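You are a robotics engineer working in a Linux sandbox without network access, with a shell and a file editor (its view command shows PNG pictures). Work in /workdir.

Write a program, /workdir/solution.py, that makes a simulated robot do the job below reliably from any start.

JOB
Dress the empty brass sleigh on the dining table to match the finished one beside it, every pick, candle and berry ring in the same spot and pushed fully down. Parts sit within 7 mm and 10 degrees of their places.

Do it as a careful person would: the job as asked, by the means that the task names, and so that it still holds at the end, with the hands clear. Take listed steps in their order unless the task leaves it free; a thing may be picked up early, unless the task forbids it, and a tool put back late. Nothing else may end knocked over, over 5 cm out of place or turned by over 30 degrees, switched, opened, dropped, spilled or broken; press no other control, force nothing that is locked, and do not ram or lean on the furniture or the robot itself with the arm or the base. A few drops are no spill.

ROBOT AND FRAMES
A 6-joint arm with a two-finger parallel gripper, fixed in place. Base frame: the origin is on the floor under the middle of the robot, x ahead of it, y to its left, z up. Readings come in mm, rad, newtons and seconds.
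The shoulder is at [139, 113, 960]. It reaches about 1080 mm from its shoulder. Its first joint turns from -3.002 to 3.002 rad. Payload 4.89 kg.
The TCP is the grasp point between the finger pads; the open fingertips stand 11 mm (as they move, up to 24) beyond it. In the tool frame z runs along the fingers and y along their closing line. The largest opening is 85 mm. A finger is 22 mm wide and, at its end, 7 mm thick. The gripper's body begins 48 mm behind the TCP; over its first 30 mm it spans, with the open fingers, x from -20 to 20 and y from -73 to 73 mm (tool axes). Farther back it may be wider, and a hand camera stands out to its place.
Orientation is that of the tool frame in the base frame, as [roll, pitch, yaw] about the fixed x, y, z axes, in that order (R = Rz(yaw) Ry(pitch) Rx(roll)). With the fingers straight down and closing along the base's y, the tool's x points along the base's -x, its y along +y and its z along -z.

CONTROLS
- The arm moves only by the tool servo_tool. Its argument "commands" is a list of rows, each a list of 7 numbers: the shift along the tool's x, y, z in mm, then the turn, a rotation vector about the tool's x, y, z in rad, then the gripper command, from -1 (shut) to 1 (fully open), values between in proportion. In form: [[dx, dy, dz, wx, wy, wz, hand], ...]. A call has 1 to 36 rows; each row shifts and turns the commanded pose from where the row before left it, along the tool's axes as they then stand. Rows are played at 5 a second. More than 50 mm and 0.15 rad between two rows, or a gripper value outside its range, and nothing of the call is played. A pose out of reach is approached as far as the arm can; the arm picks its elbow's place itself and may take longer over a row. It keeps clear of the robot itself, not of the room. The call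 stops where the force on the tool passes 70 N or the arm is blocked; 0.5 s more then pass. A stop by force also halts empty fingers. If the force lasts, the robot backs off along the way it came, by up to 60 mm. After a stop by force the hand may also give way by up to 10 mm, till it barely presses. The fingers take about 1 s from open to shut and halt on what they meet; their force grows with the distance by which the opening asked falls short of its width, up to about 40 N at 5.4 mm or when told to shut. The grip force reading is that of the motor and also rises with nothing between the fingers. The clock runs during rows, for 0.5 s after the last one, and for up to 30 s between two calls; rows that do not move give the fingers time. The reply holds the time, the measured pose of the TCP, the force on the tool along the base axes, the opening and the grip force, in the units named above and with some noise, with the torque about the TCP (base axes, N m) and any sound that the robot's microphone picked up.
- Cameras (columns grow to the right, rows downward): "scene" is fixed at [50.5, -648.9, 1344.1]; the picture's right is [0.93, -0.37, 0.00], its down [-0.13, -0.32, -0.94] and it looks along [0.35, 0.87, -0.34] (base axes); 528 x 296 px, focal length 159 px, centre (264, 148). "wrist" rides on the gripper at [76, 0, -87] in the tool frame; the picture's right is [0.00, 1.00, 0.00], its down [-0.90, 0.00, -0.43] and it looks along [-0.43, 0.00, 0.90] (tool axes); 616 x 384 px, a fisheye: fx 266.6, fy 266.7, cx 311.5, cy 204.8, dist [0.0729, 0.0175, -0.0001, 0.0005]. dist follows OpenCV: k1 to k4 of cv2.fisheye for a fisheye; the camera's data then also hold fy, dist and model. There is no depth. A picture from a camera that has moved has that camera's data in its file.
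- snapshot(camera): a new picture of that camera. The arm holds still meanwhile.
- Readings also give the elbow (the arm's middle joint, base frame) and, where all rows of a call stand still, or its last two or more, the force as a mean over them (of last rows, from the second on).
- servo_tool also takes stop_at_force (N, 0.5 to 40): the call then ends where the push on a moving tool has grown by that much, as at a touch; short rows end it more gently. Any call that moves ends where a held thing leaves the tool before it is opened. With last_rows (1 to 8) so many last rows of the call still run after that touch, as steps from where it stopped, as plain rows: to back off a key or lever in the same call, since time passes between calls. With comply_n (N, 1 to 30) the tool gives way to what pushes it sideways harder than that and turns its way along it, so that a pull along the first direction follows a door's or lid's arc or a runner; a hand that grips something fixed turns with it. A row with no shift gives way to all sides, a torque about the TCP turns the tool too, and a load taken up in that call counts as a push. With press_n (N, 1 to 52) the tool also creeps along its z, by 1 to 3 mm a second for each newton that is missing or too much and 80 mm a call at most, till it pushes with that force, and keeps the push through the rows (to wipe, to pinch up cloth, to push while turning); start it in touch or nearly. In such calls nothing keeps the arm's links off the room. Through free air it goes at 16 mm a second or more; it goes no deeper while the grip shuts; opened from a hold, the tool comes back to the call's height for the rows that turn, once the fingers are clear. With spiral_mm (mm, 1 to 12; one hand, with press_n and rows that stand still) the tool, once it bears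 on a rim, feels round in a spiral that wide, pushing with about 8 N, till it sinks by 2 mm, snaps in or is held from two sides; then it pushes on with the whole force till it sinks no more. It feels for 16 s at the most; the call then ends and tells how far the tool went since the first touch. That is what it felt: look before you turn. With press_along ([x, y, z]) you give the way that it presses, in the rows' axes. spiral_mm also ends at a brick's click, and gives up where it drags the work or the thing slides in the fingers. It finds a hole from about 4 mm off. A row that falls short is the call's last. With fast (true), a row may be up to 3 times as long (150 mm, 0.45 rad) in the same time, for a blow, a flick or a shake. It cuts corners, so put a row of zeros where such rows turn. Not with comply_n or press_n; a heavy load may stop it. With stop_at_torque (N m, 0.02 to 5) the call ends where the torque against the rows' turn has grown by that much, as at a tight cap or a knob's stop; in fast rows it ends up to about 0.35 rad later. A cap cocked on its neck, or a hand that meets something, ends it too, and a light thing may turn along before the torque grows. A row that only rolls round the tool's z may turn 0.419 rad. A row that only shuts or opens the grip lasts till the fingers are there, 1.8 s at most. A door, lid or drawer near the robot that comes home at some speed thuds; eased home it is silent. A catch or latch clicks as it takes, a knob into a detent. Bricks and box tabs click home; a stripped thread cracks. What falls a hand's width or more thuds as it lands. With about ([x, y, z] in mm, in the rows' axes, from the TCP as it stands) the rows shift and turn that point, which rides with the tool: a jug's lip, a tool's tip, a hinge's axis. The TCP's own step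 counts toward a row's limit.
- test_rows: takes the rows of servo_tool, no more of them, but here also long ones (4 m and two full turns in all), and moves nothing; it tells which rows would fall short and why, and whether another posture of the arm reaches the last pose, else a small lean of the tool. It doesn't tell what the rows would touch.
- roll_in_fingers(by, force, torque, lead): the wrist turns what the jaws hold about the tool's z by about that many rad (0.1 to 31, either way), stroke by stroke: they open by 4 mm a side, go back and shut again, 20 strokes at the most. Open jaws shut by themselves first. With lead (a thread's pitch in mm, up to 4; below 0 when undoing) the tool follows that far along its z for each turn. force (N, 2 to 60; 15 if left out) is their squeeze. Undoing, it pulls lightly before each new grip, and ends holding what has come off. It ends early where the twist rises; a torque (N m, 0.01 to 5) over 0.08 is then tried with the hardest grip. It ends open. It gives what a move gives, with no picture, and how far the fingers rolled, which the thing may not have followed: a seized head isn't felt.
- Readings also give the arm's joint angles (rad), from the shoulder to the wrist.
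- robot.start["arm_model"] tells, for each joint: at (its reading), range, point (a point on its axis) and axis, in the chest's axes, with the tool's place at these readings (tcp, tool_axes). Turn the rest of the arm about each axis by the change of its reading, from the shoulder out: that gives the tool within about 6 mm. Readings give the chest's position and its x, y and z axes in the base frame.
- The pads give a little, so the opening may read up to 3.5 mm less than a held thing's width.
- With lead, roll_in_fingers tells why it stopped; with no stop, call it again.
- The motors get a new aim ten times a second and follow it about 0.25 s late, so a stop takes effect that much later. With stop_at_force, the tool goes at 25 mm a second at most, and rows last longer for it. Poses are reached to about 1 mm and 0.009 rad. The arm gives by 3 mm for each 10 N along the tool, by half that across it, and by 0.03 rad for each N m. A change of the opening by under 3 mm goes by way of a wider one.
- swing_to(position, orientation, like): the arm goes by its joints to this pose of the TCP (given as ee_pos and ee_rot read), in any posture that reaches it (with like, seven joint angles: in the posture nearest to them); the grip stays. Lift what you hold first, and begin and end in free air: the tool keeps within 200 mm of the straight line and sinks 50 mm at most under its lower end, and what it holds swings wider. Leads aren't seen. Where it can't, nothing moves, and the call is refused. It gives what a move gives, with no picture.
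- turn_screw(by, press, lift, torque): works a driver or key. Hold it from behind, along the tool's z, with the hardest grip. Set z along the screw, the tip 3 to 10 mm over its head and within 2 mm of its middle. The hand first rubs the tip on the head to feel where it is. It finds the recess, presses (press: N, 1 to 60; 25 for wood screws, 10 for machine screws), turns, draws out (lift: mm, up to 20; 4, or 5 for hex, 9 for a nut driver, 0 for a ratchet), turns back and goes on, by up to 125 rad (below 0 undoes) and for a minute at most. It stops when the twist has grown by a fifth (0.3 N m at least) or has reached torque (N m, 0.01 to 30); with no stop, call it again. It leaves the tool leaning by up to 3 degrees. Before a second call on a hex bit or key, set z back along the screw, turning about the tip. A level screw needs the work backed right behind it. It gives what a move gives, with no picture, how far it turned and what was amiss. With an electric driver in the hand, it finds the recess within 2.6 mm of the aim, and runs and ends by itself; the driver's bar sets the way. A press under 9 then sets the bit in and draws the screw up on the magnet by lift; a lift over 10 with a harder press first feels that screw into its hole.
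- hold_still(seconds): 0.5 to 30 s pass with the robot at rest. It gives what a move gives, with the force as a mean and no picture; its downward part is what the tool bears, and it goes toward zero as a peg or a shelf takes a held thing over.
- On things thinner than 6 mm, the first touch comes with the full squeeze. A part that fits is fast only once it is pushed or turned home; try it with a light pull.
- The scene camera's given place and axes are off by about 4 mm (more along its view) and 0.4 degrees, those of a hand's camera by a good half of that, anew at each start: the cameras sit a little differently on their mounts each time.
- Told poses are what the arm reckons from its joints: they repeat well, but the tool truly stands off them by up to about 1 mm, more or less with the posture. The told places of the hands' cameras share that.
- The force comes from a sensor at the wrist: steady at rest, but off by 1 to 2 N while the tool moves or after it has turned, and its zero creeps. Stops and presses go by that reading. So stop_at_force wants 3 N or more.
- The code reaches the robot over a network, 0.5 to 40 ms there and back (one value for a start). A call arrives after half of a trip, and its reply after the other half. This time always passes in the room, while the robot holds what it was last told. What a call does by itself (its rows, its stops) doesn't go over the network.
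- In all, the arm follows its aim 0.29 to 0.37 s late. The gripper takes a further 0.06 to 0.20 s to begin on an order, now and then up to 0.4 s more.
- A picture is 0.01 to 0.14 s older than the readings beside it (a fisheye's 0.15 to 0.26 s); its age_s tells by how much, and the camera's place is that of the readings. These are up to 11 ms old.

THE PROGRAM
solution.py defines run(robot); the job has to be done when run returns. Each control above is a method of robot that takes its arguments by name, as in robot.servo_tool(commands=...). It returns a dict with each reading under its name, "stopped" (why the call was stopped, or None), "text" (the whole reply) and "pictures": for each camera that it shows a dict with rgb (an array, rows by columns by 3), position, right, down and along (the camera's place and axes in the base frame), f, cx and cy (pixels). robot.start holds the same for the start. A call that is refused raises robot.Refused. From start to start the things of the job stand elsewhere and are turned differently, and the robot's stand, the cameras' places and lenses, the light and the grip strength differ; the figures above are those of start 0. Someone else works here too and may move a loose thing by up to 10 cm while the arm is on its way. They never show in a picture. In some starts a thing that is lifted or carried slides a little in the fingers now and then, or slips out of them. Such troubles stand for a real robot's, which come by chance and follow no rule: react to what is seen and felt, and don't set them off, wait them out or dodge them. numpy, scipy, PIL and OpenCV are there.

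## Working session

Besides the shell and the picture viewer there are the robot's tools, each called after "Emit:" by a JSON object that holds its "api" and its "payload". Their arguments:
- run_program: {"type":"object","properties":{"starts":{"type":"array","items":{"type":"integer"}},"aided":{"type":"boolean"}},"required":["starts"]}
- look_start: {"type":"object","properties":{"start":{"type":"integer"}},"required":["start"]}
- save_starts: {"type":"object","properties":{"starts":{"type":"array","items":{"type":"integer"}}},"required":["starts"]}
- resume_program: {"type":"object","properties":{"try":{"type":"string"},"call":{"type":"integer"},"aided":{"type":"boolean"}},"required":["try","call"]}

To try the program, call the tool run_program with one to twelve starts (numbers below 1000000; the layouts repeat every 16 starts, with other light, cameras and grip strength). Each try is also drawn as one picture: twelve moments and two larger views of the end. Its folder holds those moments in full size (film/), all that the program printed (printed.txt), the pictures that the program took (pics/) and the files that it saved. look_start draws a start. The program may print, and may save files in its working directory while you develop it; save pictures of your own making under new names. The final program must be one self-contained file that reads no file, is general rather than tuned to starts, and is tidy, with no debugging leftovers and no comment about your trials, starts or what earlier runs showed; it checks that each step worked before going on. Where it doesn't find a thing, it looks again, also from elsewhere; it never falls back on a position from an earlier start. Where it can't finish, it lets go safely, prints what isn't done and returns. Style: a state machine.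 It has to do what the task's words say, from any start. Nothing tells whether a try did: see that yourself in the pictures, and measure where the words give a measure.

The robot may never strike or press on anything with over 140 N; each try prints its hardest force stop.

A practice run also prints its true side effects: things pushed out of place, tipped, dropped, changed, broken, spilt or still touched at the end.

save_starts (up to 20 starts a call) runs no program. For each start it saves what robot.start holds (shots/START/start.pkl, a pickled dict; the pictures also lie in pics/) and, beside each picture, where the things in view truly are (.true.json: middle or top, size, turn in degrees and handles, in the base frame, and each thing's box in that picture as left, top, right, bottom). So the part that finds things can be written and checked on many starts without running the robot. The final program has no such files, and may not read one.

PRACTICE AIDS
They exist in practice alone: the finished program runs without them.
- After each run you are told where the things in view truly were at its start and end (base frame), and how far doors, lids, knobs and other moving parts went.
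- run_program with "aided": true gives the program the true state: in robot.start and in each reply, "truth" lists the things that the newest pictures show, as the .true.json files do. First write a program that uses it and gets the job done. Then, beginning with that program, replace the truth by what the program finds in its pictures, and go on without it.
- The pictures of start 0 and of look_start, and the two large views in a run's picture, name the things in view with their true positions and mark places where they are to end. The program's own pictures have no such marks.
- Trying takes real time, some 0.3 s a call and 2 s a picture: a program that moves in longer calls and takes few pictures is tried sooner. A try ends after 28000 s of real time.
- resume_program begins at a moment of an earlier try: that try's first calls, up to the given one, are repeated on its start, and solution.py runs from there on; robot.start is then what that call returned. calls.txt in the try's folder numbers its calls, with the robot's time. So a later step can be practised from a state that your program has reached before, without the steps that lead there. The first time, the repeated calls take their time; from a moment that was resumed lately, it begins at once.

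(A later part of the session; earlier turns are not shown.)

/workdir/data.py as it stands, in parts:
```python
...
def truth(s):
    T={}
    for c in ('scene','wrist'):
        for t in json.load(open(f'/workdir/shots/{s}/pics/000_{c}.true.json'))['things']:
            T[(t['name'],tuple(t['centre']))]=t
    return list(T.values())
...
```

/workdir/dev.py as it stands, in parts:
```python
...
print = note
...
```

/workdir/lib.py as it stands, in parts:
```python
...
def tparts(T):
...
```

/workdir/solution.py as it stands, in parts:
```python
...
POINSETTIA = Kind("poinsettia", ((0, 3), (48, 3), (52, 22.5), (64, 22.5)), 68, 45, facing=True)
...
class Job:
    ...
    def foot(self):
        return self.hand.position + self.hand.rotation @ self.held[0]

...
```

```bash
cd /workdir && cat dev.py lib.py sh.py x2.py t13.py t14.py; ls runs 2>/dev/null; ls -d */
```

```text
# ======== development overlay
import pickle, sys, builtins
LOG = open('log.txt', 'w')
def note(*a): builtins.print(*[np.round(x, 2).tolist() if isinstance(x, np.ndarray) else round(x, 2) if isinstance(x, float) else x for x in a], file=LOG, flush=True)
print = note
class Logged:
    SKIP = ('t','ee_pos','ee_rot','wrist_force','wrist_torque','opening','grip_force','joint angles','elbow','chest position','chest axes',"joints allow a turn about the tool's z of")
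    def __init__(s, robot):
        s.robot = robot; s.start = robot.start; s.Refused = robot.Refused; s.shots = []; s.n = 0; s.truth = robot.start.get('truth'); s.last = robot.start
    def who(s):
        f = sys._getframe(2); names = []
        while f and f.f_code.co_name != 'run':
            if f.f_code.co_name not in ('play', 'move', 'look', '<listcomp>', 'call'): names.append(f.f_code.co_name)
            f = f.f_back
        return '<'.join(names[:2])
    def __getattr__(s, name):
        def call(**k):
            r = getattr(s.robot, name)(**k); s.n += 1
            if name == 'test_rows': note('  #', s.n, r['text']); return r
            extra = [l for l in r['text'].split('\n') if l.split(':')[0] not in s.SKIP]
            note('  #', s.n, s.who(), 't', r['t'], r['ee_pos'], r['ee_rot'], 'F', r['wrist_force'], 'T', r['wrist_torque'], 'w', r['opening'], r['grip_force'], r['stopped'] or '', extra or ''); s.last = r
            return r
        return call
    def snapshot(s, camera):
        r = s.robot.snapshot(camera=camera); s.n += 1; d = dict(r['pictures'][camera]); s.truth = r.get('truth')
        d.update(tag=s.who(), truth=s.truth, opening=s.last['opening'], call=s.n); note('  pic', len(s.shots), d['tag']); s.shots.append(d)
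        return r
    def things(s, name): return [t for t in s.truth if t['name'] == name]
    def save(s): pickle.dump(s.shots, open('shots.pkl', 'wb'))
import glob,pickle,json,os
for f in sorted(glob.glob('/workdir/src/*.py')): exec(compile(open(f).read(),f,'exec'))
from data import shots,truth,named
from mont import mont
np.set_printoptions(precision=2,suppress=True,linewidth=200)
NAMES={'candle cup':CUP,'short taper':TAPER,'berry ring':RING,'berry spike':SPIKE,'snowy fir pick':FIR,'reindeer pick':REINDEER,'cone pick':CONE,'ball pick':BLUE_BALL,'poinsettia pick':POINSETTIA}
def tparts(T):
    P=[]
    for t in T:
        if t['name'] in NAMES:
            f=np.array([*t['centre'][:2],t['foot_top_z'][0]],float)
            if t['name']=='reindeer pick': f[:2]-=2*turn(t['yaw'])[:2,0]
            if abs(f[2]-RACK_FLOOR)<2: f[2]=RACK_FLOOR
            P.append(Part(NAMES[t['name']],f,t['yaw']+90))
    B=[p for p in P if p.kind is BLUE_BALL]
    if len(B)==2: min(B,key=lambda p:p.foot[1]).kind=GOLD_BALL
    return P
def views(S,cal=None):
    V=[View(d,d['opening']) for d in S]; W=[v for v in V if v.opening>83][:cal or 99]
    sh=camera_shift(W); ref=table_colour(W[:3])
    return [v.calibrate(sh,ref) for v in V]
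def paint(v):
    C=dict(gold=(0,200,255),blue=(255,0,0),brown=(255,0,255),grey=(120,120,120),white=(255,255,255),wreath=(0,255,0))
    im=sum(v.colours[k][...,None]*np.array(c) for k,c in C.items())+(1-v.colours['free'])[...,None]*(v.rgb[...,::-1]*[.5,.5,1]+[0,0,50])
    return np.clip(im,0,255).astype(np.uint8)[::-1,::-1].copy()
import sys,pickle
from mont import *
S=pickle.load(open(sys.argv[1]+'/shots.pkl','rb'))
idx=eval(sys.argv[2]); crop=eval(sys.argv[5]) if len(sys.argv)>5 else None
mont([S[i]['rgb'][::-1,::-1,::-1].copy() for i in idx],'v/a.png',int(sys.argv[3]),float(sys.argv[4]),crop=crop,labels=[f"{i} {S[i]['tag']}" for i in idx])
NAMES={'candle cup':CUP,'short taper':TAPER,'berry ring':RING,'berry spike':SPIKE,'snowy fir pick':FIR,'reindeer pick':REINDEER,'cone pick':CONE,'ball pick':BLUE_BALL,'poinsettia pick':POINSETTIA}
PATTERN=[REINDEER,GOLD_BALL,POINSETTIA,CONE,BLUE_BALL,POINSETTIA,FIR,CUP,SPIKE,SPIKE,CUP,FIR]
def footof(t):
    f=np.array([*t['centre'][:2],t['foot_top_z'][0]],float)
    if t['name']=='reindeer pick': f[:2]-=2*turn(t['yaw'])[:2,0]
    if t['name']!='berry ring' and abs(f[2]-RACK_FLOOR)<2: f[2]=RACK_FLOOR
    return f
class Aided(Job):
    def read(s,views):
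        r=s.hand.robot; s.hand.shift=camera_shift(views); T=[]
        for d in r.shots[::-1]:
            for t in d['truth']:
                if not any(q['name']==t['name'] and apart(q['centre'],t['centre'])<5 for q in T): T.append(t)
        s.sleigh=find_sleigh(View(r.shots[1],s.hand.shift),[850,-270],(260,330),HOLES,np.arange(-25,25.1,1))
        for t in T:
            if t['name'] in NAMES: s.parts.append(Part(NAMES[t['name']],footof(t),t['yaw']+90))
            if t['name']=='brass sleigh' and t['yaw']>0: s.sleigh.yaw+=180
            if t['name']=='finished centerpiece': s.model=Frame(np.array(t['centre']),t['yaw']+90)
        min([p for p in s.parts if p.kind is BLUE_BALL],key=lambda p:p.foot[1]).kind=GOLD_BALL
        note('shift',s.hand.shift,s.sleigh,s.model,len(s.parts))
        for i,k in enumerate(PATTERN): s.steps+=[(q,i) for q in ((CUP,TAPER,RING) if k is CUP else (k,))]
        s.steps.sort(key=lambda q:(-(turn(s.sleigh.yaw)[0,0]*HOLES[q[1]][0]).round(),ORDER.index(q[0])))
        return s.choose
    def sight(s,view,part):
        c=[t for t in s.hand.robot.truth if NAMES.get(t['name']) is (BLUE_BALL if part.kind is GOLD_BALL else part.kind) and t['foot_top_z'][0]<790]
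        t=min(c,key=lambda t:apart(t['centre'],part.foot)) if c else None; note('sight',t,part.foot)
        if t and apart(t['centre'],part.foot)<120: part.foot=footof(t)
    def dropped(s):
        note('DROPPED',s.part.kind.name); h=s.hand; h.look(); note(h.robot.truth); h.grip(85); h.move(h.position+[-50,0,60],rest=5); h.look(); note(h.robot.truth); raise Stuck('dropped')
def run(robot):
    r=Logged(robot); j=Aided(r)
    try: j.run(); builtins.print('done')
    except Exception as e:
        import traceback; note(traceback.format_exc()); builtins.print('FAILED',repr(e),j.part and j.part.kind.name,len(j.steps))
    r.save()
from lib import *
import time,sys
def margin(A):
    T=share_out.table; m=min((sc+A[j][1]-T[i,A[j][0].kind][0]-T[j,p.kind][0],p.kind.name[:5],A[j][0].kind.name[:5]) for i,(p,sc) in enumerate(A) for j in range(len(A)) if A[j][0].kind is not p.kind); return f'{m[0]:.2f} {m[1]}/{m[2]}'
for s in range(16):
    V=views(shots(s)); t0=time.time(); f=find_sleigh(V[1],[850,-270],(260,330),HOLES,np.arange(-25,25.1,1)); P=tparts(truth(s))
    racks=find_racks(V[:3],f)
    places=np.concatenate([fr.place(sl,RACK_FLOOR) for fr,sl in racks])
    A=share_out([V[i] for i in (0,1,6,8,9,10)],places,{k:(RACK_FLOOR,RACK_TOP) for k in ORDER if k is not RING})
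    err=[min(apart(p.foot,q.foot) for q in P if q.kind is p.kind) for p,_ in A]
    m=find_model(V[1:3],f)
    print(s,np.round(err).astype(int),'min',round(min(a[1] for a in A),2),margin(A),end=' | ')
    A=share_out(V[2:6],m.place(HOLES,0),{k:(k.seat,857 if k is TAPER else FOAM) for k in ORDER if k not in(RING,CUP)})
    print(''.join(p.kind.name[0] for p,_ in A),round(min(a[1] for a in A),2),margin(A),round(time.time()-t0,1))
from lib import *
ims=[]
for s in range(16):
    V=views(shots(s)); f=find_sleigh(V[1],[850,-270],(260,330),HOLES,np.arange(-25,25.1,1)); P=tparts(truth(s)); m=find_model(V[1:3],f)
    f=face_right_way(V[:3],f); a=face_right_way.margin; m=face_right_way(V[1:6],m); b=face_right_way.margin
    R=find_rings(V[:3],[f,m]); r=[p for p in P if p.kind is REINDEER][0]; C=card_columns(V[1:6],m)
    sc,ft=sight_part([V[1],V[6],V[8],V[2]],REINDEER,r.foot,6,RACK_TOP)
    sc,fm=sight_part(V[2:6],REINDEER,m.place(HOLES[0],798),6,FOAM)
    print(s,round(a,2),round(b,2),np.array(find_rings.scores),[round(min(apart(q,p.foot) for q in R),1) for p in P if p.kind is RING],len(C),'deer',reindeer_yaw([V[1],V[6],V[8],V[2]],ft)-r.yaw,ft-r.foot)
    if s%2==0 or s==13:
        for v in (V[2],V[5]): ims.append(v.sample(patch(fm+57*UP,(40,40),.4,m.yaw))[::-1,::-1,::-1].astype(np.uint8).copy()); cv2.line(ims[-1],(0,100),(200,100),(0,0,255))
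mont(ims,'v/a.png',8,1)
002_start1
003_start0
004_start0
004_start1
004_start2
004_start3
004_start4
004_start5
004_start6
004_start7
005_start10
005_start11
005_start12
005_start13
005_start14
005_start15
005_start8
005_start9
006_start9
007_start9
008_start9
009_start9
pics/
runs/
shots/
src/
start0/
v/
```

```bash
cd /workdir && ls runs/009_start9 runs/009_start9/film start0/pics; cat data.py mont.py; python3 - <<'E'
from data import *
for t in truth(0): print({k:t[k] for k in t if k in('name','centre','size','yaw','foot_top_z')})
E
```

```text
runs/009_start9:
calls.txt
film
film.png
log.txt
pics
printed.txt
shots.pkl
solution.py

runs/009_start9/film:
00_0s.png
01_17s.png
02_30s.png
03_47s.png
04_60s.png
05_78s.png
06_90s.png
07_109s.png
08_121s.png
09_143s.png
10_159s.png
11_186s.png

start0/pics:
000_scene.json
000_scene.png
000_wrist.json
000_wrist.png
import pickle,glob,numpy as np
from geo import *
def shots(s):
    return pickle.load(open(glob.glob(f'/workdir/runs/00[45]_start{s}/shots.pkl')[0],'rb'))
import json
def truth(s):
    T={}
    for c in ('scene','wrist'):
        for t in json.load(open(f'/workdir/shots/{s}/pics/000_{c}.true.json'))['things']:
            T[(t['name'],tuple(t['centre']))]=t
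    return list(T.values())
def named(s,n): return [t for t in truth(s) if t['name']==n]
import sys, cv2, numpy as np
def mont(files, out, cols=2, scale=1.0, crop=None, labels=None):
    ims=[]
    for i,f in enumerate(files):
        im=cv2.imread(f) if isinstance(f,str) else f
        if crop: im=im[crop[1]:crop[3],crop[0]:crop[2]]
        im=cv2.resize(im,None,fx=scale,fy=scale,interpolation=cv2.INTER_CUBIC)
        cv2.putText(im,str(labels[i] if labels else i),(5,18),0,0.6,(0,255,0),2)
        ims.append(im)
    h=max(i.shape[0] for i in ims); w=max(i.shape[1] for i in ims)
    ims=[cv2.copyMakeBorder(i,0,h-i.shape[0],0,w-i.shape[1],0) for i in ims]
    while len(ims)%cols: ims.append(np.zeros_like(ims[0]))
    cv2.imwrite(out,np.vstack([np.hstack(ims[i:i+cols]) for i in range(0,len(ims),cols)]))
if __name__=='__main__':
    mont(sys.argv[4:],sys.argv[1],int(sys.argv[2]),float(sys.argv[3]))
{'name': 'brass sleigh', 'centre': [942.0, -311.0, 822.0], 'size': [362.0, 118.0, 125.0], 'yaw': -90.0, 'foot_top_z': [760.0, 885.0]}
{'name': 'poinsettia pick', 'centre': [746.0, 76.0, 797.0], 'size': [45.0, 45.0, 64.0], 'yaw': -82.0, 'foot_top_z': [765.0, 829.0]}
{'name': 'poinsettia pick', 'centre': [757.0, -4.0, 797.0], 'size': [45.0, 45.0, 64.0], 'yaw': -82.0, 'foot_top_z': [765.0, 829.0]}
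{'name': 'berry spike', 'centre': [817.0, 120.0, 835.0], 'size': [18.0, 18.0, 140.0], 'yaw': -82.0, 'foot_top_z': [765.0, 905.0]}
{'name': 'berry spike', 'centre': [836.0, -29.0, 835.0], 'size': [18.0, 18.0, 140.0], 'yaw': -82.0, 'foot_top_z': [765.0, 905.0]}
{'name': 'snowy fir pick', 'centre': [891.0, 129.0, 842.0], 'size': [40.0, 40.0, 153.0], 'yaw': -82.0, 'foot_top_z': [764.0, 919.0]}
{'name': 'short taper', 'centre': [826.0, 46.0, 819.0], 'size': [18.0, 18.0, 108.0], 'yaw': -82.0, 'foot_top_z': [765.0, 873.0]}
{'name': 'short taper', 'centre': [900.0, 56.0, 819.0], 'size': [18.0, 18.0, 108.0], 'yaw': -82.0, 'foot_top_z': [765.0, 873.0]}
{'name': 'snowy fir pick', 'centre': [911.0, -19.0, 842.0], 'size': [40.0, 40.0, 153.0], 'yaw': -82.0, 'foot_top_z': [764.0, 919.0]}
{'name': 'candle cup', 'centre': [795.0, -110.0, 790.0], 'size': [27.0, 27.0, 49.0], 'yaw': -98.0, 'foot_top_z': [766.0, 815.0]}
{'name': 'candle cup', 'centre': [785.0, -176.0, 790.0], 'size': [27.0, 27.0, 49.0], 'yaw': -98.0, 'foot_top_z': [766.0, 815.0]}
{'name': 'cone pick', 'centre': [775.0, -242.0, 804.0], 'size': [35.0, 35.0, 77.0], 'yaw': -98.0, 'foot_top_z': [766.0, 843.0]}
{'name': 'ball pick', 'centre': [765.0, -309.0, 800.0], 'size': [36.0, 36.0, 68.0], 'yaw': -98.0, 'foot_top_z': [766.0, 834.0]}
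{'name': 'ball pick', 'centre': [755.0, -375.0, 800.0], 'size': [36.0, 36.0, 68.0], 'yaw': -98.0, 'foot_top_z': [766.0, 834.0]}
{'name': 'reindeer pick', 'centre': [745.0, -443.0, 813.0], 'size': [35.0, 30.0, 95.0], 'yaw': -98.0, 'foot_top_z': [766.0, 861.0]}
{'name': 'berry ring', 'centre': [780.0, -516.0, 765.0], 'size': [36.0, 36.0, 10.0], 'yaw': 164.0, 'foot_top_z': [760.0, 770.0]}
```

View /workdir/start0/pics/000_wrist.png

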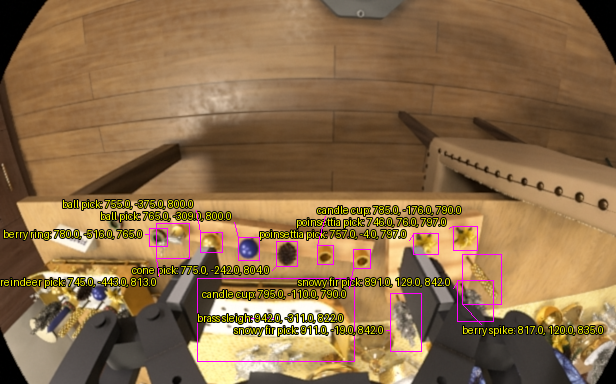

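View /workdir/runs/009_start9/film.png

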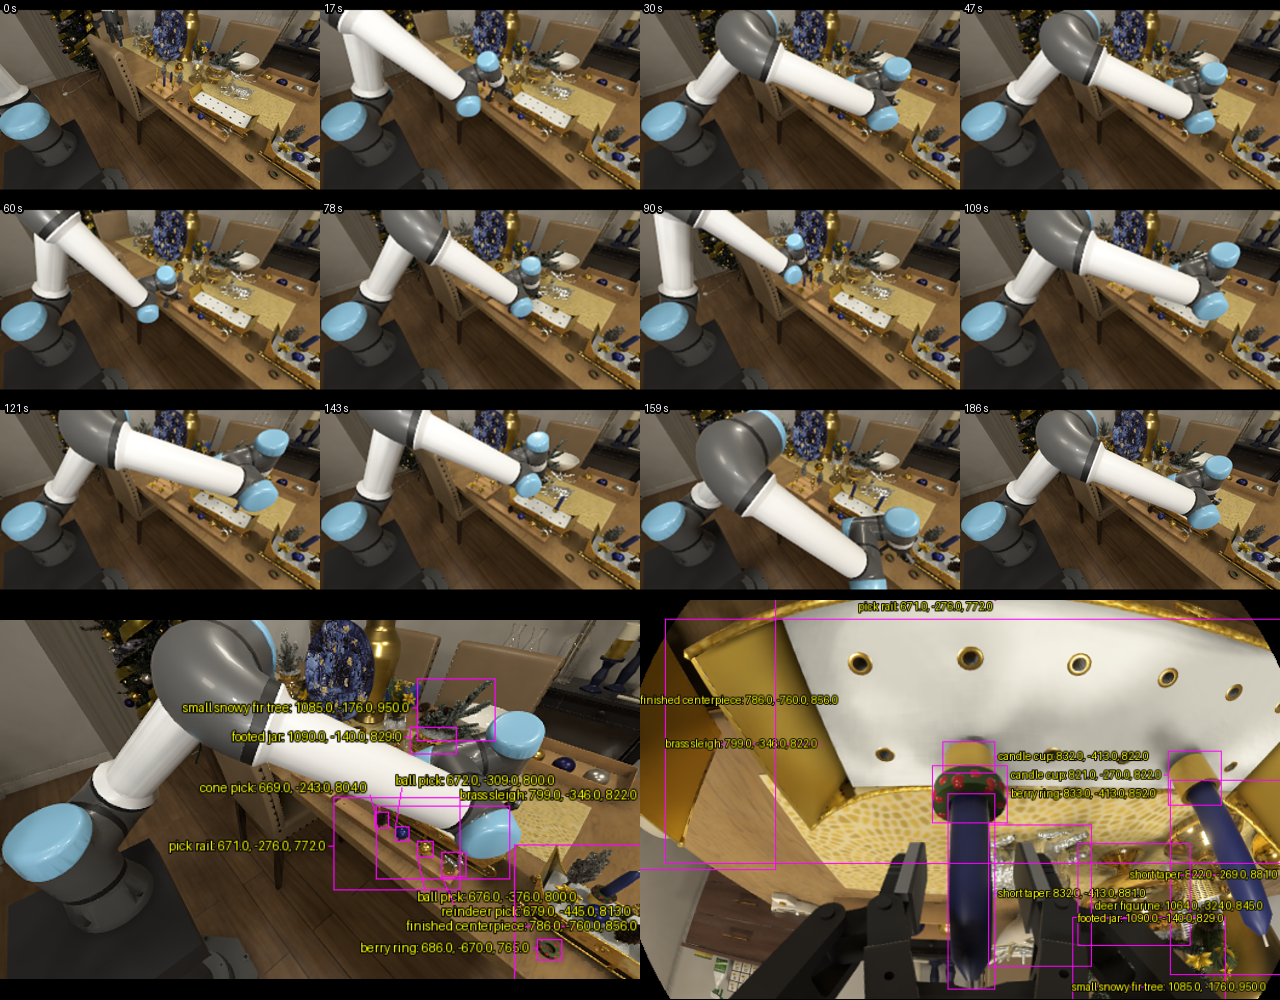

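```bash
cd /workdir && cut -c1-230 runs/009_start9/log.txt | head -60; python3 sh.py runs/004_start3 "[0,1,2,3,4,5]" 2 1
```

```text
  # 1 grip<survey t 1.3 [520.6, 207.8, 1091.8] [-3.141, 0.0, 3.142] F [-0.2, 0.1, 0.0] T [-0.01, -0.03, -0.01] w 85.3 0.0  ['mean force: [-0.15, 0.06, -0.03]']
  # 2 survey t 2.3 [520.1, 207.8, 1149.9] [-3.141, 0.002, 3.142] F [-0.2, 0.0, -0.2] T [0.01, -0.07, -0.01] w 85.3 0.1  
  # 3 survey t 5.1 [640.1, -49.7, 1079.7] [-3.14, 0.257, -3.14] F [-1.1, 0.1, 0.1] T [-0.01, -0.14, -0.01] w 85.3 0.1  ['mean force: [-0.92, -0.18, -0.22]']
  pic 0 survey
  # 5 survey t 7.8 [639.9, -300.1, 1079.8] [3.138, 0.267, -3.14] F [-0.9, -0.1, -0.5] T [-0.01, -0.14, 0.01] w 85.3 0.0  ['mean force: [-0.86, -0.39, -0.35]']
  pic 1 survey
  # 7 survey t 10.4 [638.9, -549.4, 1080.2] [3.14, 0.262, 3.138] F [-0.8, 0.2, 0.3] T [-0.04, -0.11, -0.02] w 85.3 0.1  ['mean force: [-0.45, -0.2, 0.13]']
  pic 2 survey
shift [-0.14, -3.11, -0.39] Frame(origin=array([ 798.10427835, -342.46150968,  823.        ]), yaw=np.float64(4.031463852500288)) None 15
approach candle cup 7 [30.0, 4.58, 4.03] 5.5 5.39
  # 9 travel<locate t 13.9 [639.0, -550.3, 884.4] [3.14, 0.262, 3.14] F [-1.0, 0.2, 0.1] T [-0.02, -0.14, -0.01] w 85.3 0.0  
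  # 10 travel<locate t 16.8 [667.3, -176.2, 883.6] [-3.135, 0.515, -3.065] F [-1.5, -0.5, -0.6] T [0.07, -0.25, 0.05] w 85.3 0.1  
  # 11 travel<locate t 18.0 [666.0, -176.2, 864.7] [3.14, 0.531, -3.059] F [-1.5, -0.4, 0.0] T [0.06, -0.2, 0.03] w 85.3 0.1  ['mean force: [-1.42, -0.58, -0.41]']
  # 12 grip<locate t 19.9 [666.0, -176.2, 864.6] [3.14, 0.531, -3.059] F [-1.6, -0.1, -0.4] T [0.03, -0.24, 0.02] w 43.7 0.1  ['mean force: [-1.69, -0.34, -0.21]']
  pic 3 locate
sight {'name': 'candle cup', 'centre': [666.0, -176.0, 790.0], 'size': [27.0, 27.0, 49.0], 'yaw': -87.0, 'tilt': 0, 'foot_top_z': [766.0, 815.0]} [666.0, -176.0, 765.3]
  # 14 grasp t 20.7 [666.0, -176.2, 864.7] [3.14, 0.531, -3.059] F [-2.0, -0.4, -0.7] T [0.06, -0.3, 0.03] w 43.7 0.1  
  # 15 grasp t 23.6 [665.3, -175.4, 819.0] [3.14, 0.531, -3.059] F [1.0, -0.1, 0.0] T [0.0, 0.13, 0.01] w 43.7 0.0  
  pic 4 grasp
  # 17 grip<grasp t 25.2 [665.3, -175.3, 819.1] [3.14, 0.531, -3.059] F [0.9, 0.5, 0.2] T [-0.07, 0.11, -0.04] w 26.9 38.1  ['mean force: [1.0, 0.21, 0.24]']
  # 18 grasp t 26.9 [665.2, -175.4, 850.8] [3.14, 0.531, -3.059] F [0.5, -0.1, -0.6] T [0.02, 0.05, 0.0] w 26.9 38.4  
  # 19 travel<carry t 27.9 [665.4, -175.4, 897.0] [3.14, 0.529, -3.059] F [0.8, 0.1, -0.7] T [-0.02, 0.09, -0.01] w 26.9 37.5  
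  # 20 travel<carry t 30.4 [831.7, -412.7, 896.4] [3.136, 0.527, -3.073] F [-0.3, 0.5, -0.7] T [-0.05, -0.03, -0.05] w 26.9 37.7  
  # 21 travel<carry t 31.6 [831.8, -412.7, 899.9] [-3.138, 0.52, -3.07] F [0.2, 0.0, -0.8] T [0.0, 0.02, -0.02] w 26.9 37.7  ['mean force: [0.4, -0.02, -0.95]']
  pic 5 carry
track 7 7 [799.32, -342.76, 823.0] 4.14
  # 23 align t 33.7 [832.4, -411.7, 885.1] [-3.138, 0.52, -3.07] F [0.2, 0.0, 0.8] T [-0.02, 0.07, 0.0] w 26.9 37.8  ['mean force: [0.16, 0.05, 0.84]']
  pic 6 align
track 7 7 [799.31, -342.51, 823.0] 4.07
align candle cup target [832.44, -412.55, 831.69] exp [832.27, -411.47, 832.08] seen [832.95, -411.41, 832.08]
  # 25 align t 35.6 [833.1, -412.3, 885.1] [-3.138, 0.52, -3.07] F [-0.1, 0.2, -0.4] T [-0.04, 0.01, -0.01] w 26.9 37.9  ['mean force: [-0.14, 0.02, -0.44]']
  pic 7 align
track 7 7 [799.27, -342.7, 823.0] 4.11
align candle cup target [832.35, -412.84, 831.69] exp [833.68, -412.25, 832.01] seen [833.46, -412.27, 832.01]
  # 27 align t 37.2 [832.3, -413.2, 886.2] [-3.138, 0.52, -3.07] F [0.1, 0.1, -0.2] T [0.01, 0.02, -0.01] w 26.9 37.3  ['mean force: [0.13, 0.07, -0.36]']
  pic 8 align
track 7 7 [799.59, -342.65, 823.0] 4.05
align candle cup target [832.61, -412.75, 831.69] exp [832.95, -413.04, 833.2] seen [833.17, -413.02, 833.2]
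  # 29 align t 38.8 [831.9, -412.6, 885.8] [-3.138, 0.52, -3.07] F [-0.2, -0.7, 0.1] T [0.07, -0.01, 0.04] w 26.9 37.8  ['mean force: [-0.18, -0.4, -0.06]']
  pic 9 align
track 7 7 [799.34, -342.37, 823.0] 4.08
align candle cup target [832.35, -412.49, 831.69] exp [832.45, -412.11, 832.68] seen [832.45, -412.11, 832.68]
  # 31 insert t 42.0 [831.6, -412.8, 851.2] [-3.138, 0.52, -3.07] F [0.2, 0.4, 0.2] T [-0.08, -0.07, -0.04] w 26.9 37.8 stopped in row 11: the force on the tool changed by as much as was asked; the commanded pose now lies on the r
insert candle cup short -0.61 F [0.38, 0.8, 0.26] off [-0.65, -0.53]
  # 32 release t 43.5 [831.6, -412.8, 851.2] [-3.138, 0.522, -3.07] F [-0.3, 0.4, 5.0] T [0.02, -0.02, 0.01] w 26.9 38.2  ['mean force: [-0.42, 0.82, 4.74]']
pressed candle cup -0.61 [-0.42, 0.82, 4.74]
  # 33 grip<release t 45.5 [831.6, -412.8, 851.3] [-3.138, 0.52, -3.07] F [0.2, 0.1, -0.6] T [-0.03, -0.01, -0.01] w 33.6 0.1  ['mean force: [0.13, 0.24, -0.52]']
  # 34 release t 47.2 [831.9, -412.9, 877.9] [-3.138, 0.52, -3.07] F [0.1, 0.2, -1.1] T [-0.04, -0.08, -0.02] w 33.6 0.1  
  pic 10 release
approach candle cup 10 [30.0, 26.77, 4.08] 6.0 5.39
  # 36 travel<locate t 48.6 [831.5, -412.7, 919.6] [-3.138, 0.52, -3.072] F [0.5, 0.5, -0.6] T [-0.07, 0.02, -0.01] w 33.6 0.0  
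  # 37 travel<locate t 51.3 [661.6, -109.2, 919.7] [3.141, 0.523, -2.674] F [-0.2, 0.4, 0.4] T [-0.08, -0.04, 0.01] w 33.6 0.0  
  # 38 travel<locate t 53.0 [662.1, -109.3, 864.2] [3.14, 0.522, -2.677] F [-0.1, 0.0, 0.6] T [-0.07, 0.01, 0.02] w 33.6 0.1  ['mean force: [0.37, 0.39, 0.28]']
  # 39 grip<locate t 54.4 [662.1, -109.3, 864.2] [3.14, 0.522, -2.677] F [0.2, 0.4, 0.4] T [-0.1, 0.02, 0.01] w 43.7 0.2  ['mean force: [0.24, 0.37, 0.47]']
  pic 11 locate
sight {'name': 'candle cup', 'centre': [662.0, -109.0, 790.0], 'size': [27.0, 27.0, 49.0], 'yaw': -87.0, 'tilt': 0, 'foot_top_z': [766.0, 815.0]} [662.0, -109.0, 765.3]
  # 41 grasp t 55.3 [662.1, -109.3, 864.2] [3.14, 0.522, -2.677] F [0.3, 0.3, 0.3] T [-0.07, 0.05, 0.03] w 43.7 0.0  
  # 42 grasp t 57.9 [662.0, -109.1, 819.3] [3.138, 0.522, -2.677] F [-0.9, 0.4, -0.1] T [-0.04, -0.13, -0.05] w 43.7 0.0  
  pic 12 grasp
  # 44 grip<grasp t 59.8 [662.0, -109.1, 819.3] [3.14, 0.522, -2.677] F [-0.5, 0.2, -0.2] T [0.01, -0.11, -0.02] w 26.0 37.9  ['mean force: [-0.68, 0.17, 0.01]']
```

View /workdir/v/a.png

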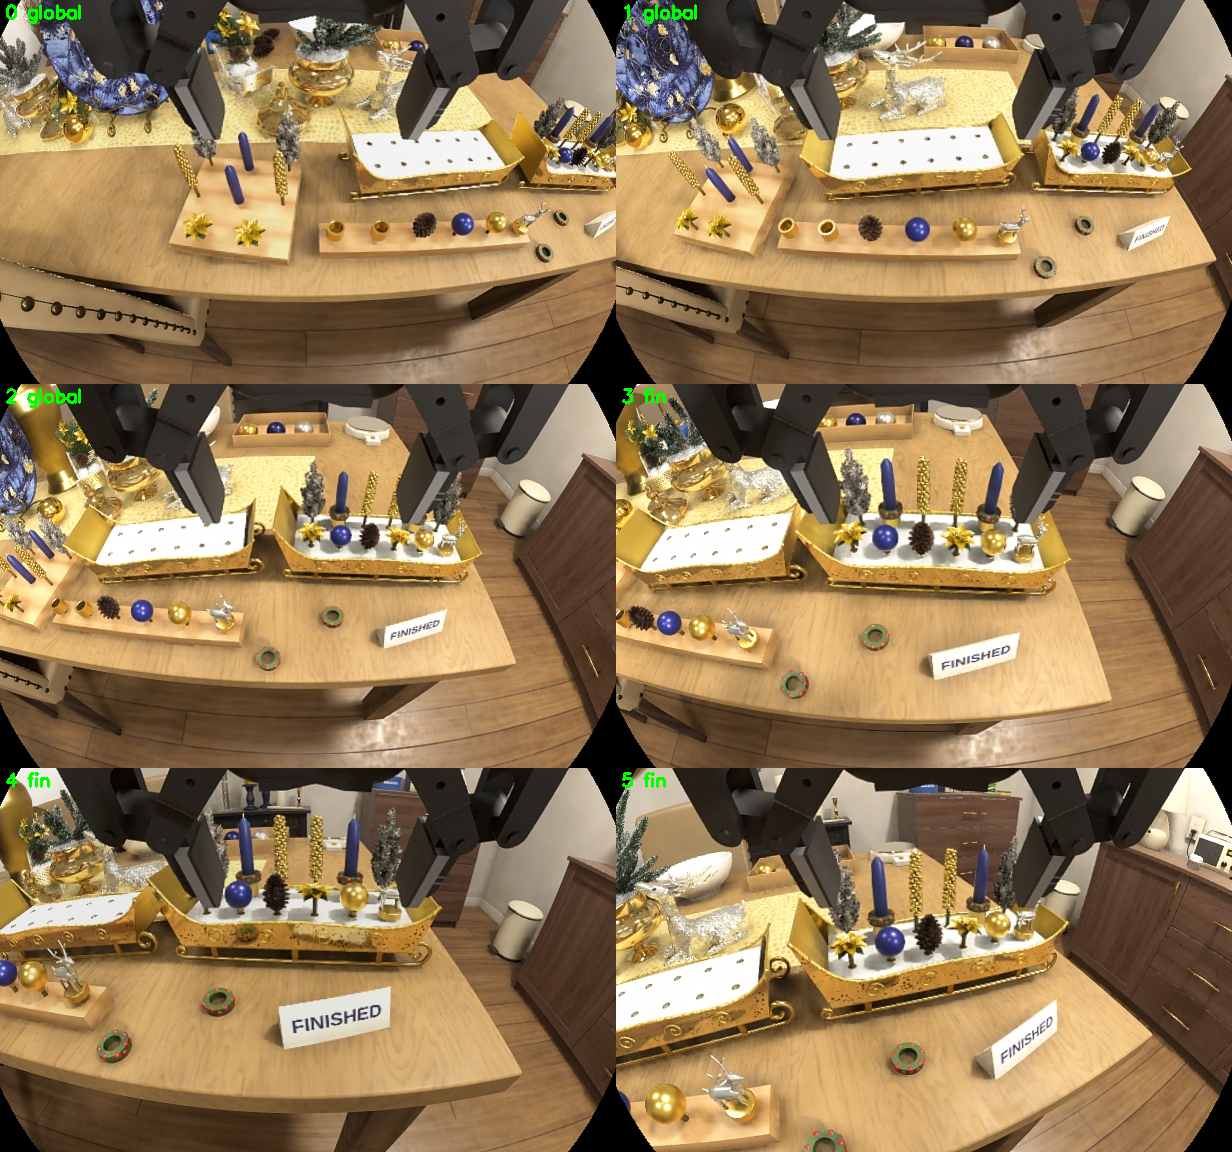

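```bash
cd /workdir && cat runs/004_start3/solution.py | tail -50; python3 - <<'E'
from lib import *
for s in range(16):
    T=truth(s); o=[]
    for n in ('brass sleigh','finished centerpiece','pick rail','berry ring'):
        o+=[(n[:6],t['centre'][:2],t['yaw']) for t in T if t['name']==n]
    P=tparts(T); o+=[('poin',[p.foot[:2].tolist() for p in P if p.kind is POINSETTIA])]
    print(s,o)
print({t['name'] for s in range(16) for t in truth(s)})
E
```

```text
class Arm:
    def __init__(s,robot):
        s.robot=robot; s.r=robot.start; s.g=1.0 if s.r['opening']>80 else grip_cmd(s.r['opening']); s.shots=[]; s.truth=robot.start.get('truth')
    @property
    def p(s): return np.array(s.r['ee_pos'],float)
    @property
    def R(s): return Rot.from_euler('xyz',s.r['ee_rot']).as_matrix()
    def log(s,tag):
        r=s.r; extra=[l for l in r['text'].split('\n') if l.split(':')[0] not in ('t','ee_pos','ee_rot','wrist_force','wrist_torque','opening','grip_force','joint angles','elbow','chest position','chest axes',"joints allow a turn about the tool's z of")]
        print(tag,'t',r['t'],'p',r['ee_pos'],'rot',r['ee_rot'],'F',r['wrist_force'],'T',r['wrist_torque'],'open',r['opening'],r['grip_force'],r['stopped'] or '',extra or '')
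    def rows(s,rows,tag='',**k):
        s.r=s.robot.servo_tool(commands=[[float(x) for x in r] for r in rows],**k); s.log(tag); return s.r
    def move(s,p,R=None,w=None,step=45,still=0,tag='',**k):
        if w is not None: s.g=grip_cmd(w)
        p0,R0=s.p,s.R
        if R is None: R=R0
        rv=Rot.from_matrix(R0.T@R).as_rotvec(); d=np.array(p)-p0
        n=int(max(1,np.ceil(np.linalg.norm(d)/step),np.ceil(np.linalg.norm(rv)/0.14)))
        rows=[];Rk=R0
        for _ in range(n):
            rows.append([*(Rk.T@d/n),*(rv/n),s.g]); Rk=Rk@Rot.from_rotvec(rv/n).as_matrix()
        rows+=[[0]*6+[s.g]]*still
        return s.rows(rows,tag=f'{tag} ->{np.round(p,1).tolist()}',**k)
    def grip(s,w,n=2):
        s.g=grip_cmd(w); return s.rows([[0]*6+[s.g]]*n,tag=f'grip {w}')
    def snap(s,tag='',cam='wrist'):
        r=s.robot.snapshot(camera=cam); d=dict(r['pictures'][cam]); d['tag']=tag; d['ee_pos']=s.r['ee_pos']; d['ee_rot']=s.r['ee_rot']; d['opening']=s.r['opening']; d['truth']=r.get('truth')
        s.truth=r.get('truth'); s.shots.append(d); return d
    def save(s): pickle.dump(s.shots,open('shots.pkl','wb'))
    def things(s,name): return [t for t in s.truth if t['name']==name]
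def run(robot):
    a=Arm(robot)
    a.move([a.p[0],a.p[1],1150])
    a.move([600,-100,1150],orient(0,10))
    for y in (-50,-300,-550):
        a.move([640,y,1080],orient(0,15),still=1); a.snap('global')
        if y==-300: T=a.truth
    a.truth=T
    s=a.things('brass sleigh')[0]; c=np.array(s['centre'])
    a.move([c[0]-150,c[1]-420,1000],orient(0,15),still=1); a.snap('fin')
    a.move([c[0]-220,c[1]-400,940],orient(0,30),still=1); a.snap('fin')
    a.move([c[0]-180,c[1]-300,980],orient(-20,30),still=1); a.snap('fin')
    a.move([c[0]-130,c[1],980],orient(0,20),still=1); a.snap('sleigh')
    a.move([c[0]-20,c[1],960],orient(0,30),still=1); a.snap('sleigh')
    r=np.array(a.things('cone pick')[0]['centre']) if a.things('cone pick') else [t for t in T if t['name']=='cone pick'][0]['centre']
    a.move([r[0]-10,r[1]-60,930],orient(0,20),still=1); a.snap('rack1')
    r=np.mean([t['centre'] for t in T if t['name']=='berry spike'],0)
    a.move([r[0]-30,r[1]-100,1000],orient(20,20),still=1); a.snap('rack2')
    a.move([r[0]-20,r[1]-20,1000],orient(20,15),still=1); a.snap('rack2')
    a.save()
0 [('brass ', [942.0, -311.0], -90.0), ('berry ', [780.0, -516.0], 164.0), ('poin', [[746.0, 76.0], [757.0, -4.0]])]
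1 [('brass ', [783.0, -339.0], -91.0), ('berry ', [621.0, -630.0], 79.0), ('poin', [[650.0, 67.0], [651.0, -13.0]])]
2 [('brass ', [916.0, -199.0], -82.0), ('berry ', [795.0, -433.0], -174.0), ('poin', [[764.0, 161.0], [782.0, 83.0]])]
3 [('brass ', [886.0, -292.0], -85.0), ('berry ', [756.0, -593.0], 17.0), ('poin', [[731.0, 110.0], [722.0, 30.0]])]
4 [('brass ', [756.0, -258.0], -91.0), ('berry ', [671.0, -511.0], -59.0), ('poin', [[650.0, 117.0], [639.0, 38.0]])]
5 [('brass ', [855.0, -216.0], -102.0), ('berry ', [737.0, -492.0], 57.0), ('poin', [[735.0, 191.0], [729.0, 111.0]])]
6 [('brass ', [810.0, -288.0], -86.0), ('berry ', [708.0, -537.0], -88.0), ('poin', [[675.0, 61.0], [690.0, -18.0]])]
7 [('brass ', [857.0, -232.0], -86.0), ('berry ', [706.0, -507.0], 167.0), ('poin', [[752.0, 144.0], [739.0, 65.0]])]
8 [('brass ', [904.0, -220.0], -93.0), ('berry ', [748.0, -489.0], -24.0), ('poin', [[809.0, 150.0], [809.0, 70.0]])]
9 [('brass ', [799.0, -346.0], -86.0), ('berry ', [682.0, -577.0], -83.0), ('poin', [[653.0, 75.0], [660.0, -5.0]])]
10 [('brass ', [854.0, -340.0], -98.0), ('berry ', [717.0, -530.0], -28.0), ('poin', [[751.0, 75.0], [739.0, -4.0]])]
11 [('brass ', [838.0, -238.0], -95.0), ('berry ', [848.0, -462.0], 84.0), ('poin', [[705.0, 101.0], [711.0, 21.0]])]
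12 [('brass ', [838.0, -239.0], -85.0), ('berry ', [756.0, -496.0], -100.0), ('poin', [[692.0, 129.0], [694.0, 49.0]])]
13 [('brass ', [830.0, -240.0], 95.0), ('berry ', [670.0, -445.0], -90.0), ('poin', [[668.0, 147.0], [675.0, 68.0]])]
14 [('brass ', [784.0, -303.0], -88.0), ('berry ', [614.0, -580.0], -179.0), ('poin', [[646.0, 54.0], [649.0, -26.0]])]
15 [('brass ', [830.0, -253.0], -88.0), ('berry ', [674.0, -475.0], -78.0), ('poin', [[707.0, 94.0], [708.0, 14.0]])]
{'reindeer pick', 'berry ring', 'cone pick', 'candle cup', 'poinsettia pick', 'berry spike', 'short taper', 'ball pick', 'brass sleigh', 'snowy fir pick'}
```

```bash
cd /workdir && ls runs/006_start9 && cut -c1-200 runs/006_start9/printed.txt | grep -n "grip" | head -30; grep -o "joints allow[^\\]*" runs/009_start9/calls.txt | head -3; head -c 600 runs/009_start9/calls.txt; sed -n 60,200p runs/009_start9/log.txt | grep -v "^  #" | cut -c1-200
```

```text
calls.txt
film
film.png
log.txt
pics
printed.txt
shots.pkl
solution.py
1 1.3 s servo_tool
2 2.3 s servo_tool
3 5.1 s servo_tool
4 5.1 s snapshot
5 7.8 s servo_tool
6 7.8 s snapshot
7 10.4 s servo_tool
8 10.4 s snapshot
9 13.9 s servo_tool
10 16.8 s servo_tool
11 18.0 s servo_tool
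12 19.9 s servo_tool
13 19.9 s snapshot
14 20.7 s servo_tool
15 23.6 s servo_tool
16 23.6 s snapshot
17 25.2 s servo_tool
18 26.9 s servo_tool
19 27.9 s servo_tool
20 30.4 s servo_tool
21 31.6 s servo_tool
22 31.6 s snapshot
23 33.7 s servo_tool
24 33.7 s snapshot
25 35.6 s servo_tool
26 35.6 s snapshot
27 37.2 s servo_tool
28 37.2 s snapshot
29 38.8 s servo_tool
30 38.8 s snapshot
31 42  pic 13 carry
track 7 7 [799.28, -342.7, 823.0] 4.12
  pic 14 align
track 7 7 [799.31, -342.53, 823.0] 4.05
align candle cup target [822.28, -268.87, 831.67] exp [822.66, -267.82, 832.25] seen [823.54, -267.51, 832.25]
  pic 15 align
track 7 7 [799.38, -342.49, 823.0] 4.08
align candle cup target [822.16, -268.73, 831.67] exp [823.04, -268.19, 832.14] seen [823.04, -268.19, 832.14]
  pic 16 align
track 7 7 [799.39, -342.57, 823.0] 4.02
align candle cup target [822.19, -268.93, 831.67] exp [823.04, -268.18, 832.13] seen [823.04, -268.18, 832.13]
  pic 17 align
track 7 7 [799.43, -342.53, 823.0] 4.09
align candle cup target [822.27, -268.78, 831.67] exp [823.04, -268.18, 832.13] seen [823.04, -268.18, 832.13]
  pic 18 align
track 7 7 [799.37, -342.82, 823.0] 4.07
align candle cup target [822.22, -268.97, 831.67] exp [822.98, -268.45, 833.17] seen [822.98, -268.45, 833.17]
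insert candle cup short -0.52 F [-0.49, -0.36, 0.47] off [-0.72, -0.16]
pressed candle cup -0.52 [-0.81, 0.53, 5.74]
  pic 19 release
approach taper 7 [30.0, 25.78, 4.07] 5.67 6.0
  pic 20 locate
sight {'name': 'short taper', 'centre': [732.0, 41.0, 819.0], 'size': [18.0, 18.0, 108.0], 'yaw': -85.0, 'tilt': 0, 'foot_top_z': [765.0, 873.0]} [732.0, 41.0, 765.3]
  pic 21 grasp
  pic 22 carry
track 6 6 [799.17, -342.46, 823.0] 4.1
  pic 23 align
track 6 6 [799.37, -342.31, 823.0] 4.1
align taper target [832.45, -412.12, 856.0] exp [832.94, -412.66, 857.17] seen [832.94, -412.66, 857.17]
  pic 24 align
track 6 6 [799.08, -342.44, 823.0] 4.1
align taper target [832.16, -412.25, 856.0] exp [832.62, -411.29, 856.95] seen [832.62, -411.29, 856.95]
  pic 25 align
track 6 6 [799.09, -342.4, 823.0] 4.09
align taper target [832.15, -412.22, 856.0] exp [832.72, -411.28, 856.85] seen [832.72, -411.28, 856.85]
  pic 26 align
track 6 6 [799.05, -342.54, 823.0] 4.09
align taper target [832.11, -412.36, 856.0] exp [832.62, -411.39, 856.84] seen [832.62, -411.39, 856.84]
  pic 27 align
track 6 6 [799.43, -342.35, 823.0] 4.12
align taper target [832.54, -412.15, 856.0] exp [833.05, -412.67, 855.86] seen [833.05, -412.67, 855.86]
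insert taper short 0.27 F [0.4, -0.5, 4.75] off [-0.5, -1.28]
pressed taper 0.07 [-0.38, -0.09, 4.68]
  pic 28 release
approach taper 10 [30.0, 17.76, 4.12] 5.5 6.0
  pic 29 locate
sight {'name': 'short taper', 'centre': [806.0, 48.0, 819.0], 'size': [18.0, 18.0, 108.0], 'yaw': -85.0, 'tilt': 0, 'foot_top_z': [765.0, 873.0]} [806.0, 48.0, 765.3]
  pic 30 grasp
  pic 31 carry
track 6 6 [799.07, -342.48, 823.0] 4.09
  pic 32 align
track 6 6 [799.13, -342.68, 823.0] 4.12
align taper target [821.89, -268.86, 856.0] exp [822.99, -267.79, 857.27] seen [822.99, -267.79, 857.27]
  pic 33 align
track 6 6 [799.2, -342.64, 823.0] 4.14
align taper target [821.93, -268.81, 856.0] exp [822.29, -268.42, 856.46] seen [822.29, -268.42, 856.46]
insert taper short 0.19 F [-0.13, -0.8, 1.37] off [-0.18, -0.21]
pressed taper -0.01 [-0.61, -0.45, 5.49]
  pic 34 release
approach berry ring 7 [30.0, -25.89, 4.14] 6.0 6.0
  pic 35 locate
sight {'name': 'berry ring', 'centre': [682.0, -577.0, 765.0], 'size': [36.0, 36.0, 10.0], 'yaw': -83.0, 'tilt': 0, 'foot_top_z': [760.0, 770.0]} [682.0, -577.0, 760.0]
  pic 36 grasp
  pic 37 carry
track 6 6 [799.39, -342.52, 823.0] 4.08
  pic 38 align
track 6 6 [799.1, -342.4, 823.0] 4.07
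align berry ring target [832.14, -412.23, 944.0] exp [833.42, -411.8, 945.15] seen [833.42, -411.8, 945.15]
insert berry ring short 0.2 F [-0.66, 0.81, 4.94] off [1.75, -0.25]
pressed berry ring 0.1 [-0.41, 0.4, 5.04]
  pic 39 release
Traceback (most recent call last):
  File "solution.py", line 710, in run
    try: j.run(); builtins.print('done')
```

```bash
cd /workdir && cut -c1-220 runs/006_start9/log.txt | grep -i "grip\|reindeer" | head -40; tail -40 runs/006_start9/solution.py
```

```text
grip 0 t 33.2 p [801.3, 121.7, 903.4] rot [-3.138, 0.526, -3.053] F [0.1, 0.6, -0.1] T [-0.08, 0.06, -0.07] open 30.4 37.7  ['mean force: [0.15, 0.35, -0.3]']
grip 60 t 50.5 p [818.6, -221.1, 959.5] rot [-3.142, 0.534, -3.065] F [-0.1, 0.0, 0.0] T [-0.01, -0.03, 0.0] open 60.1 0.0  ['mean force: [-0.09, 0.03, 0.38]']
grip 0 t 62.0 p [725.6, 115.0, 899.5] rot [-3.14, 0.515, -3.058] F [-0.3, 0.1, 0.3] T [-0.04, -0.02, 0.01] open 18.1 37.8  ['mean force: [-0.1, 0.3, 0.0]']
grip 40 t 80.0 p [825.7, -317.4, 956.1] rot [-3.136, 0.536, -3.06] F [-0.2, 0.1, 0.2] T [0.0, -0.02, -0.01] open 40.3 0.0  ['mean force: [-0.2, 0.16, -0.12]']
grip 0 t 91.5 p [661.7, -109.0, 818.3] rot [3.14, 0.522, -3.085] F [-0.2, 0.4, 0.2] T [-0.02, -0.07, -0.03] open 26.9 38.2  ['mean force: [-0.12, 0.4, 0.12]']
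grip 45 t 116.1 p [821.8, -266.8, 850.4] rot [-3.131, 0.522, -3.069] F [-1.3, 2.9, -1.1] T [0.0, -0.1, -0.05] open 45.1 0.1  ['mean force: [-1.13, 2.85, -1.0]']
grip 0 t 127.7 p [671.9, -308.8, 820.1] rot [3.14, 0.524, -3.084] F [-0.1, -0.3, 1.4] T [0.01, 0.07, 0.01] open 35.7 37.5  ['mean force: [-0.2, -0.09, 0.9]']
grip 50 t 143.0 p [766.2, -272.6, 876.2] rot [3.14, 0.534, -3.065] F [-0.2, 0.4, -0.4] T [-0.06, -0.06, -0.03] open 50.4 0.0  ['mean force: [-0.29, 0.26, -0.28]']
grip 0 t 154.4 p [668.7, -242.9, 826.2] rot [-3.139, 0.522, -3.091] F [0.2, 0.0, 0.4] T [0.02, 0.04, 0.02] open 34.9 37.8  ['mean force: [-0.01, 0.13, 0.36]']
grip 50 t 169.5 p [769.8, -321.0, 882.2] rot [-3.136, 0.525, -3.065] F [0.0, -0.4, -0.3] T [0.07, -0.03, 0.02] open 50.0 0.0  ['mean force: [0.08, -0.07, 0.03]', 'heard: thud']
grip 0 t 182.3 p [653.1, 74.7, 829.1] rot [3.141, 0.523, -3.056] F [-0.1, -0.4, -0.2] T [0.06, -0.03, 0.03] open 44.7 36.3  ['mean force: [-0.22, -0.3, 0.01]']
grip 60 t 198.4 p [762.1, -225.1, 886.0] rot [-3.136, 0.531, -3.061] F [0.2, -0.4, 0.4] T [0.07, 0.07, 0.03] open 60.1 0.0  ['mean force: [0.04, -0.17, 0.37]']
grip 0 t 210.2 p [679.2, -445.0, 836.4] rot [3.138, 0.523, -3.096] F [-0.4, 1.7, 0.3] T [0.06, -0.01, 0.0] open 34.9 38.1  ['mean force: [-0.24, 1.14, 0.05]']
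grip 60 t 225.9 p [779.9, -464.6, 891.3] rot [3.136, 0.529, -3.065] F [-0.3, 0.0, -0.2] T [0.01, -0.05, -0.01] open 60.5 0.1  ['mean force: [-0.19, 0.17, 0.75]']
reindeer pick [ 780.0225116  -464.24818127  823.35742197] [{'name': 'reindeer pick', 'centre': [780.0, -470.0, 846.0], 'size': [35.0, 30.0, 95.0], 'yaw': -84.0, 'tilt': 1, 'foot_top_z': [798.0, 893.0]}]
        return s.rows(rows,tag=f'{tag} ->{np.round(p,1).tolist()}',**k)
    def grip(s,w,n=2):
        s.g=grip_cmd(w); return s.rows([[0]*6+[s.g]]*n,tag=f'grip {w}')
    def snap(s,tag='',cam='wrist'):
        r=s.robot.snapshot(camera=cam); d=dict(r['pictures'][cam]); d['tag']=tag; d['ee_pos']=s.r['ee_pos']; d['ee_rot']=s.r['ee_rot']; d['opening']=s.r['opening']; d['truth']=r.get('truth')
        s.truth=r.get('truth'); s.shots.append(d); return d
    def save(s): pickle.dump(s.shots,open('shots.pkl','wb'))
    def things(s,name): return [t for t in s.truth if t['name']==name]
Z=np.array([0,0,1.])
def calibrate(a):
    a.move([a.p[0],a.p[1],1150]); a.move([600,-200,1120],orient(0,10)); a.move([640,-250,1080],orient(0,15),still=1); a.snap('global')
    T=a.truth; t=a.things('brass sleigh')[0]; c=np.array([*t['centre'][:2],825.]); yaw=(t['yaw']%180)-90
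    cams=[]
    for yw,tl,d in ((0,0,210),(-60,5,210),(-30,35,220),(0,35,190),(0,35,280),(30,25,230),(60,5,220),(0,10,300)):
        R=orient(yaw+yw,tl); look=R@np.array([-0.2,0,0.98])
        a.move(c-d*look-R@np.array([76,0,-87.]),R,still=2); cams.append(Cam(a.snap('cal')))
    x,r,M=solve(cams,[*c,np.radians(yaw)])
    print('cal',np.round(x,4).tolist(),r.fun.std(),[len(m[0]) for m in M],file=LOG)
    return T,x
def run(robot):
    a=Arm(robot); T,x=calibrate(a); H=holes(*x[:4]); yaw=np.degrees(x[3])
    #name, index, hole, grip height of TCP, pre-open, tilt
    plan=[('snowy fir pick',0,11,140,60,30),('berry spike',0,9,135,40,30),('candle cup',0,10,52,45,30),('ball pick',0,4,54,50,30),('cone pick',0,3,60,50,30),('poinsettia pick',0,5,64,60,30),('reindeer pick',0,0,70,60,30)]
    for name,i,h,gh,w,tl in plan:
        t=[t for t in T if t['name']==name][i]; tip=np.array([*t['centre'][:2],t['foot_top_z'][0]])
        R=orient(t['yaw']+90,tl); g=tip+gh*Z
        a.move([a.p[0],a.p[1],1030]); a.move([g[0],g[1],1030],R,w=w); a.move(g+60*Z,R,still=2); a.snap(name+' above')
        a.move(g,R,step=20,still=2,stop_at_force=8); a.snap(name+' at')
        a.grip(0,4); a.snap(name+' gripped')
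        a.move(a.p+12*Z,still=3,tag='lift'); a.move(g+50*Z,R,still=3); a.snap(name+' lifted')
        a.move([g[0],g[1],1030],R)
        R=orient(yaw,tl); p=H[h]+gh*Z
        a.move([p[0],p[1],1030],R); a.move(p+15*Z,R,still=2); a.move(p+4*Z,R,still=3); a.snap(name+' hover')
        for k in range(9):
            r=a.move(p-(3*k+1)*Z,R,still=3,stop_at_force=15,tag='insert')
            if r['stopped'] or r['wrist_force'][2]>14: break
        a.snap(name+' in')
        a.grip(w,3); a.move(a.p+60*Z,still=2); a.snap(name+' done')
        print(name,H[h],[q for q in a.truth if q['name']==name],file=LOG)
        a.save()
```

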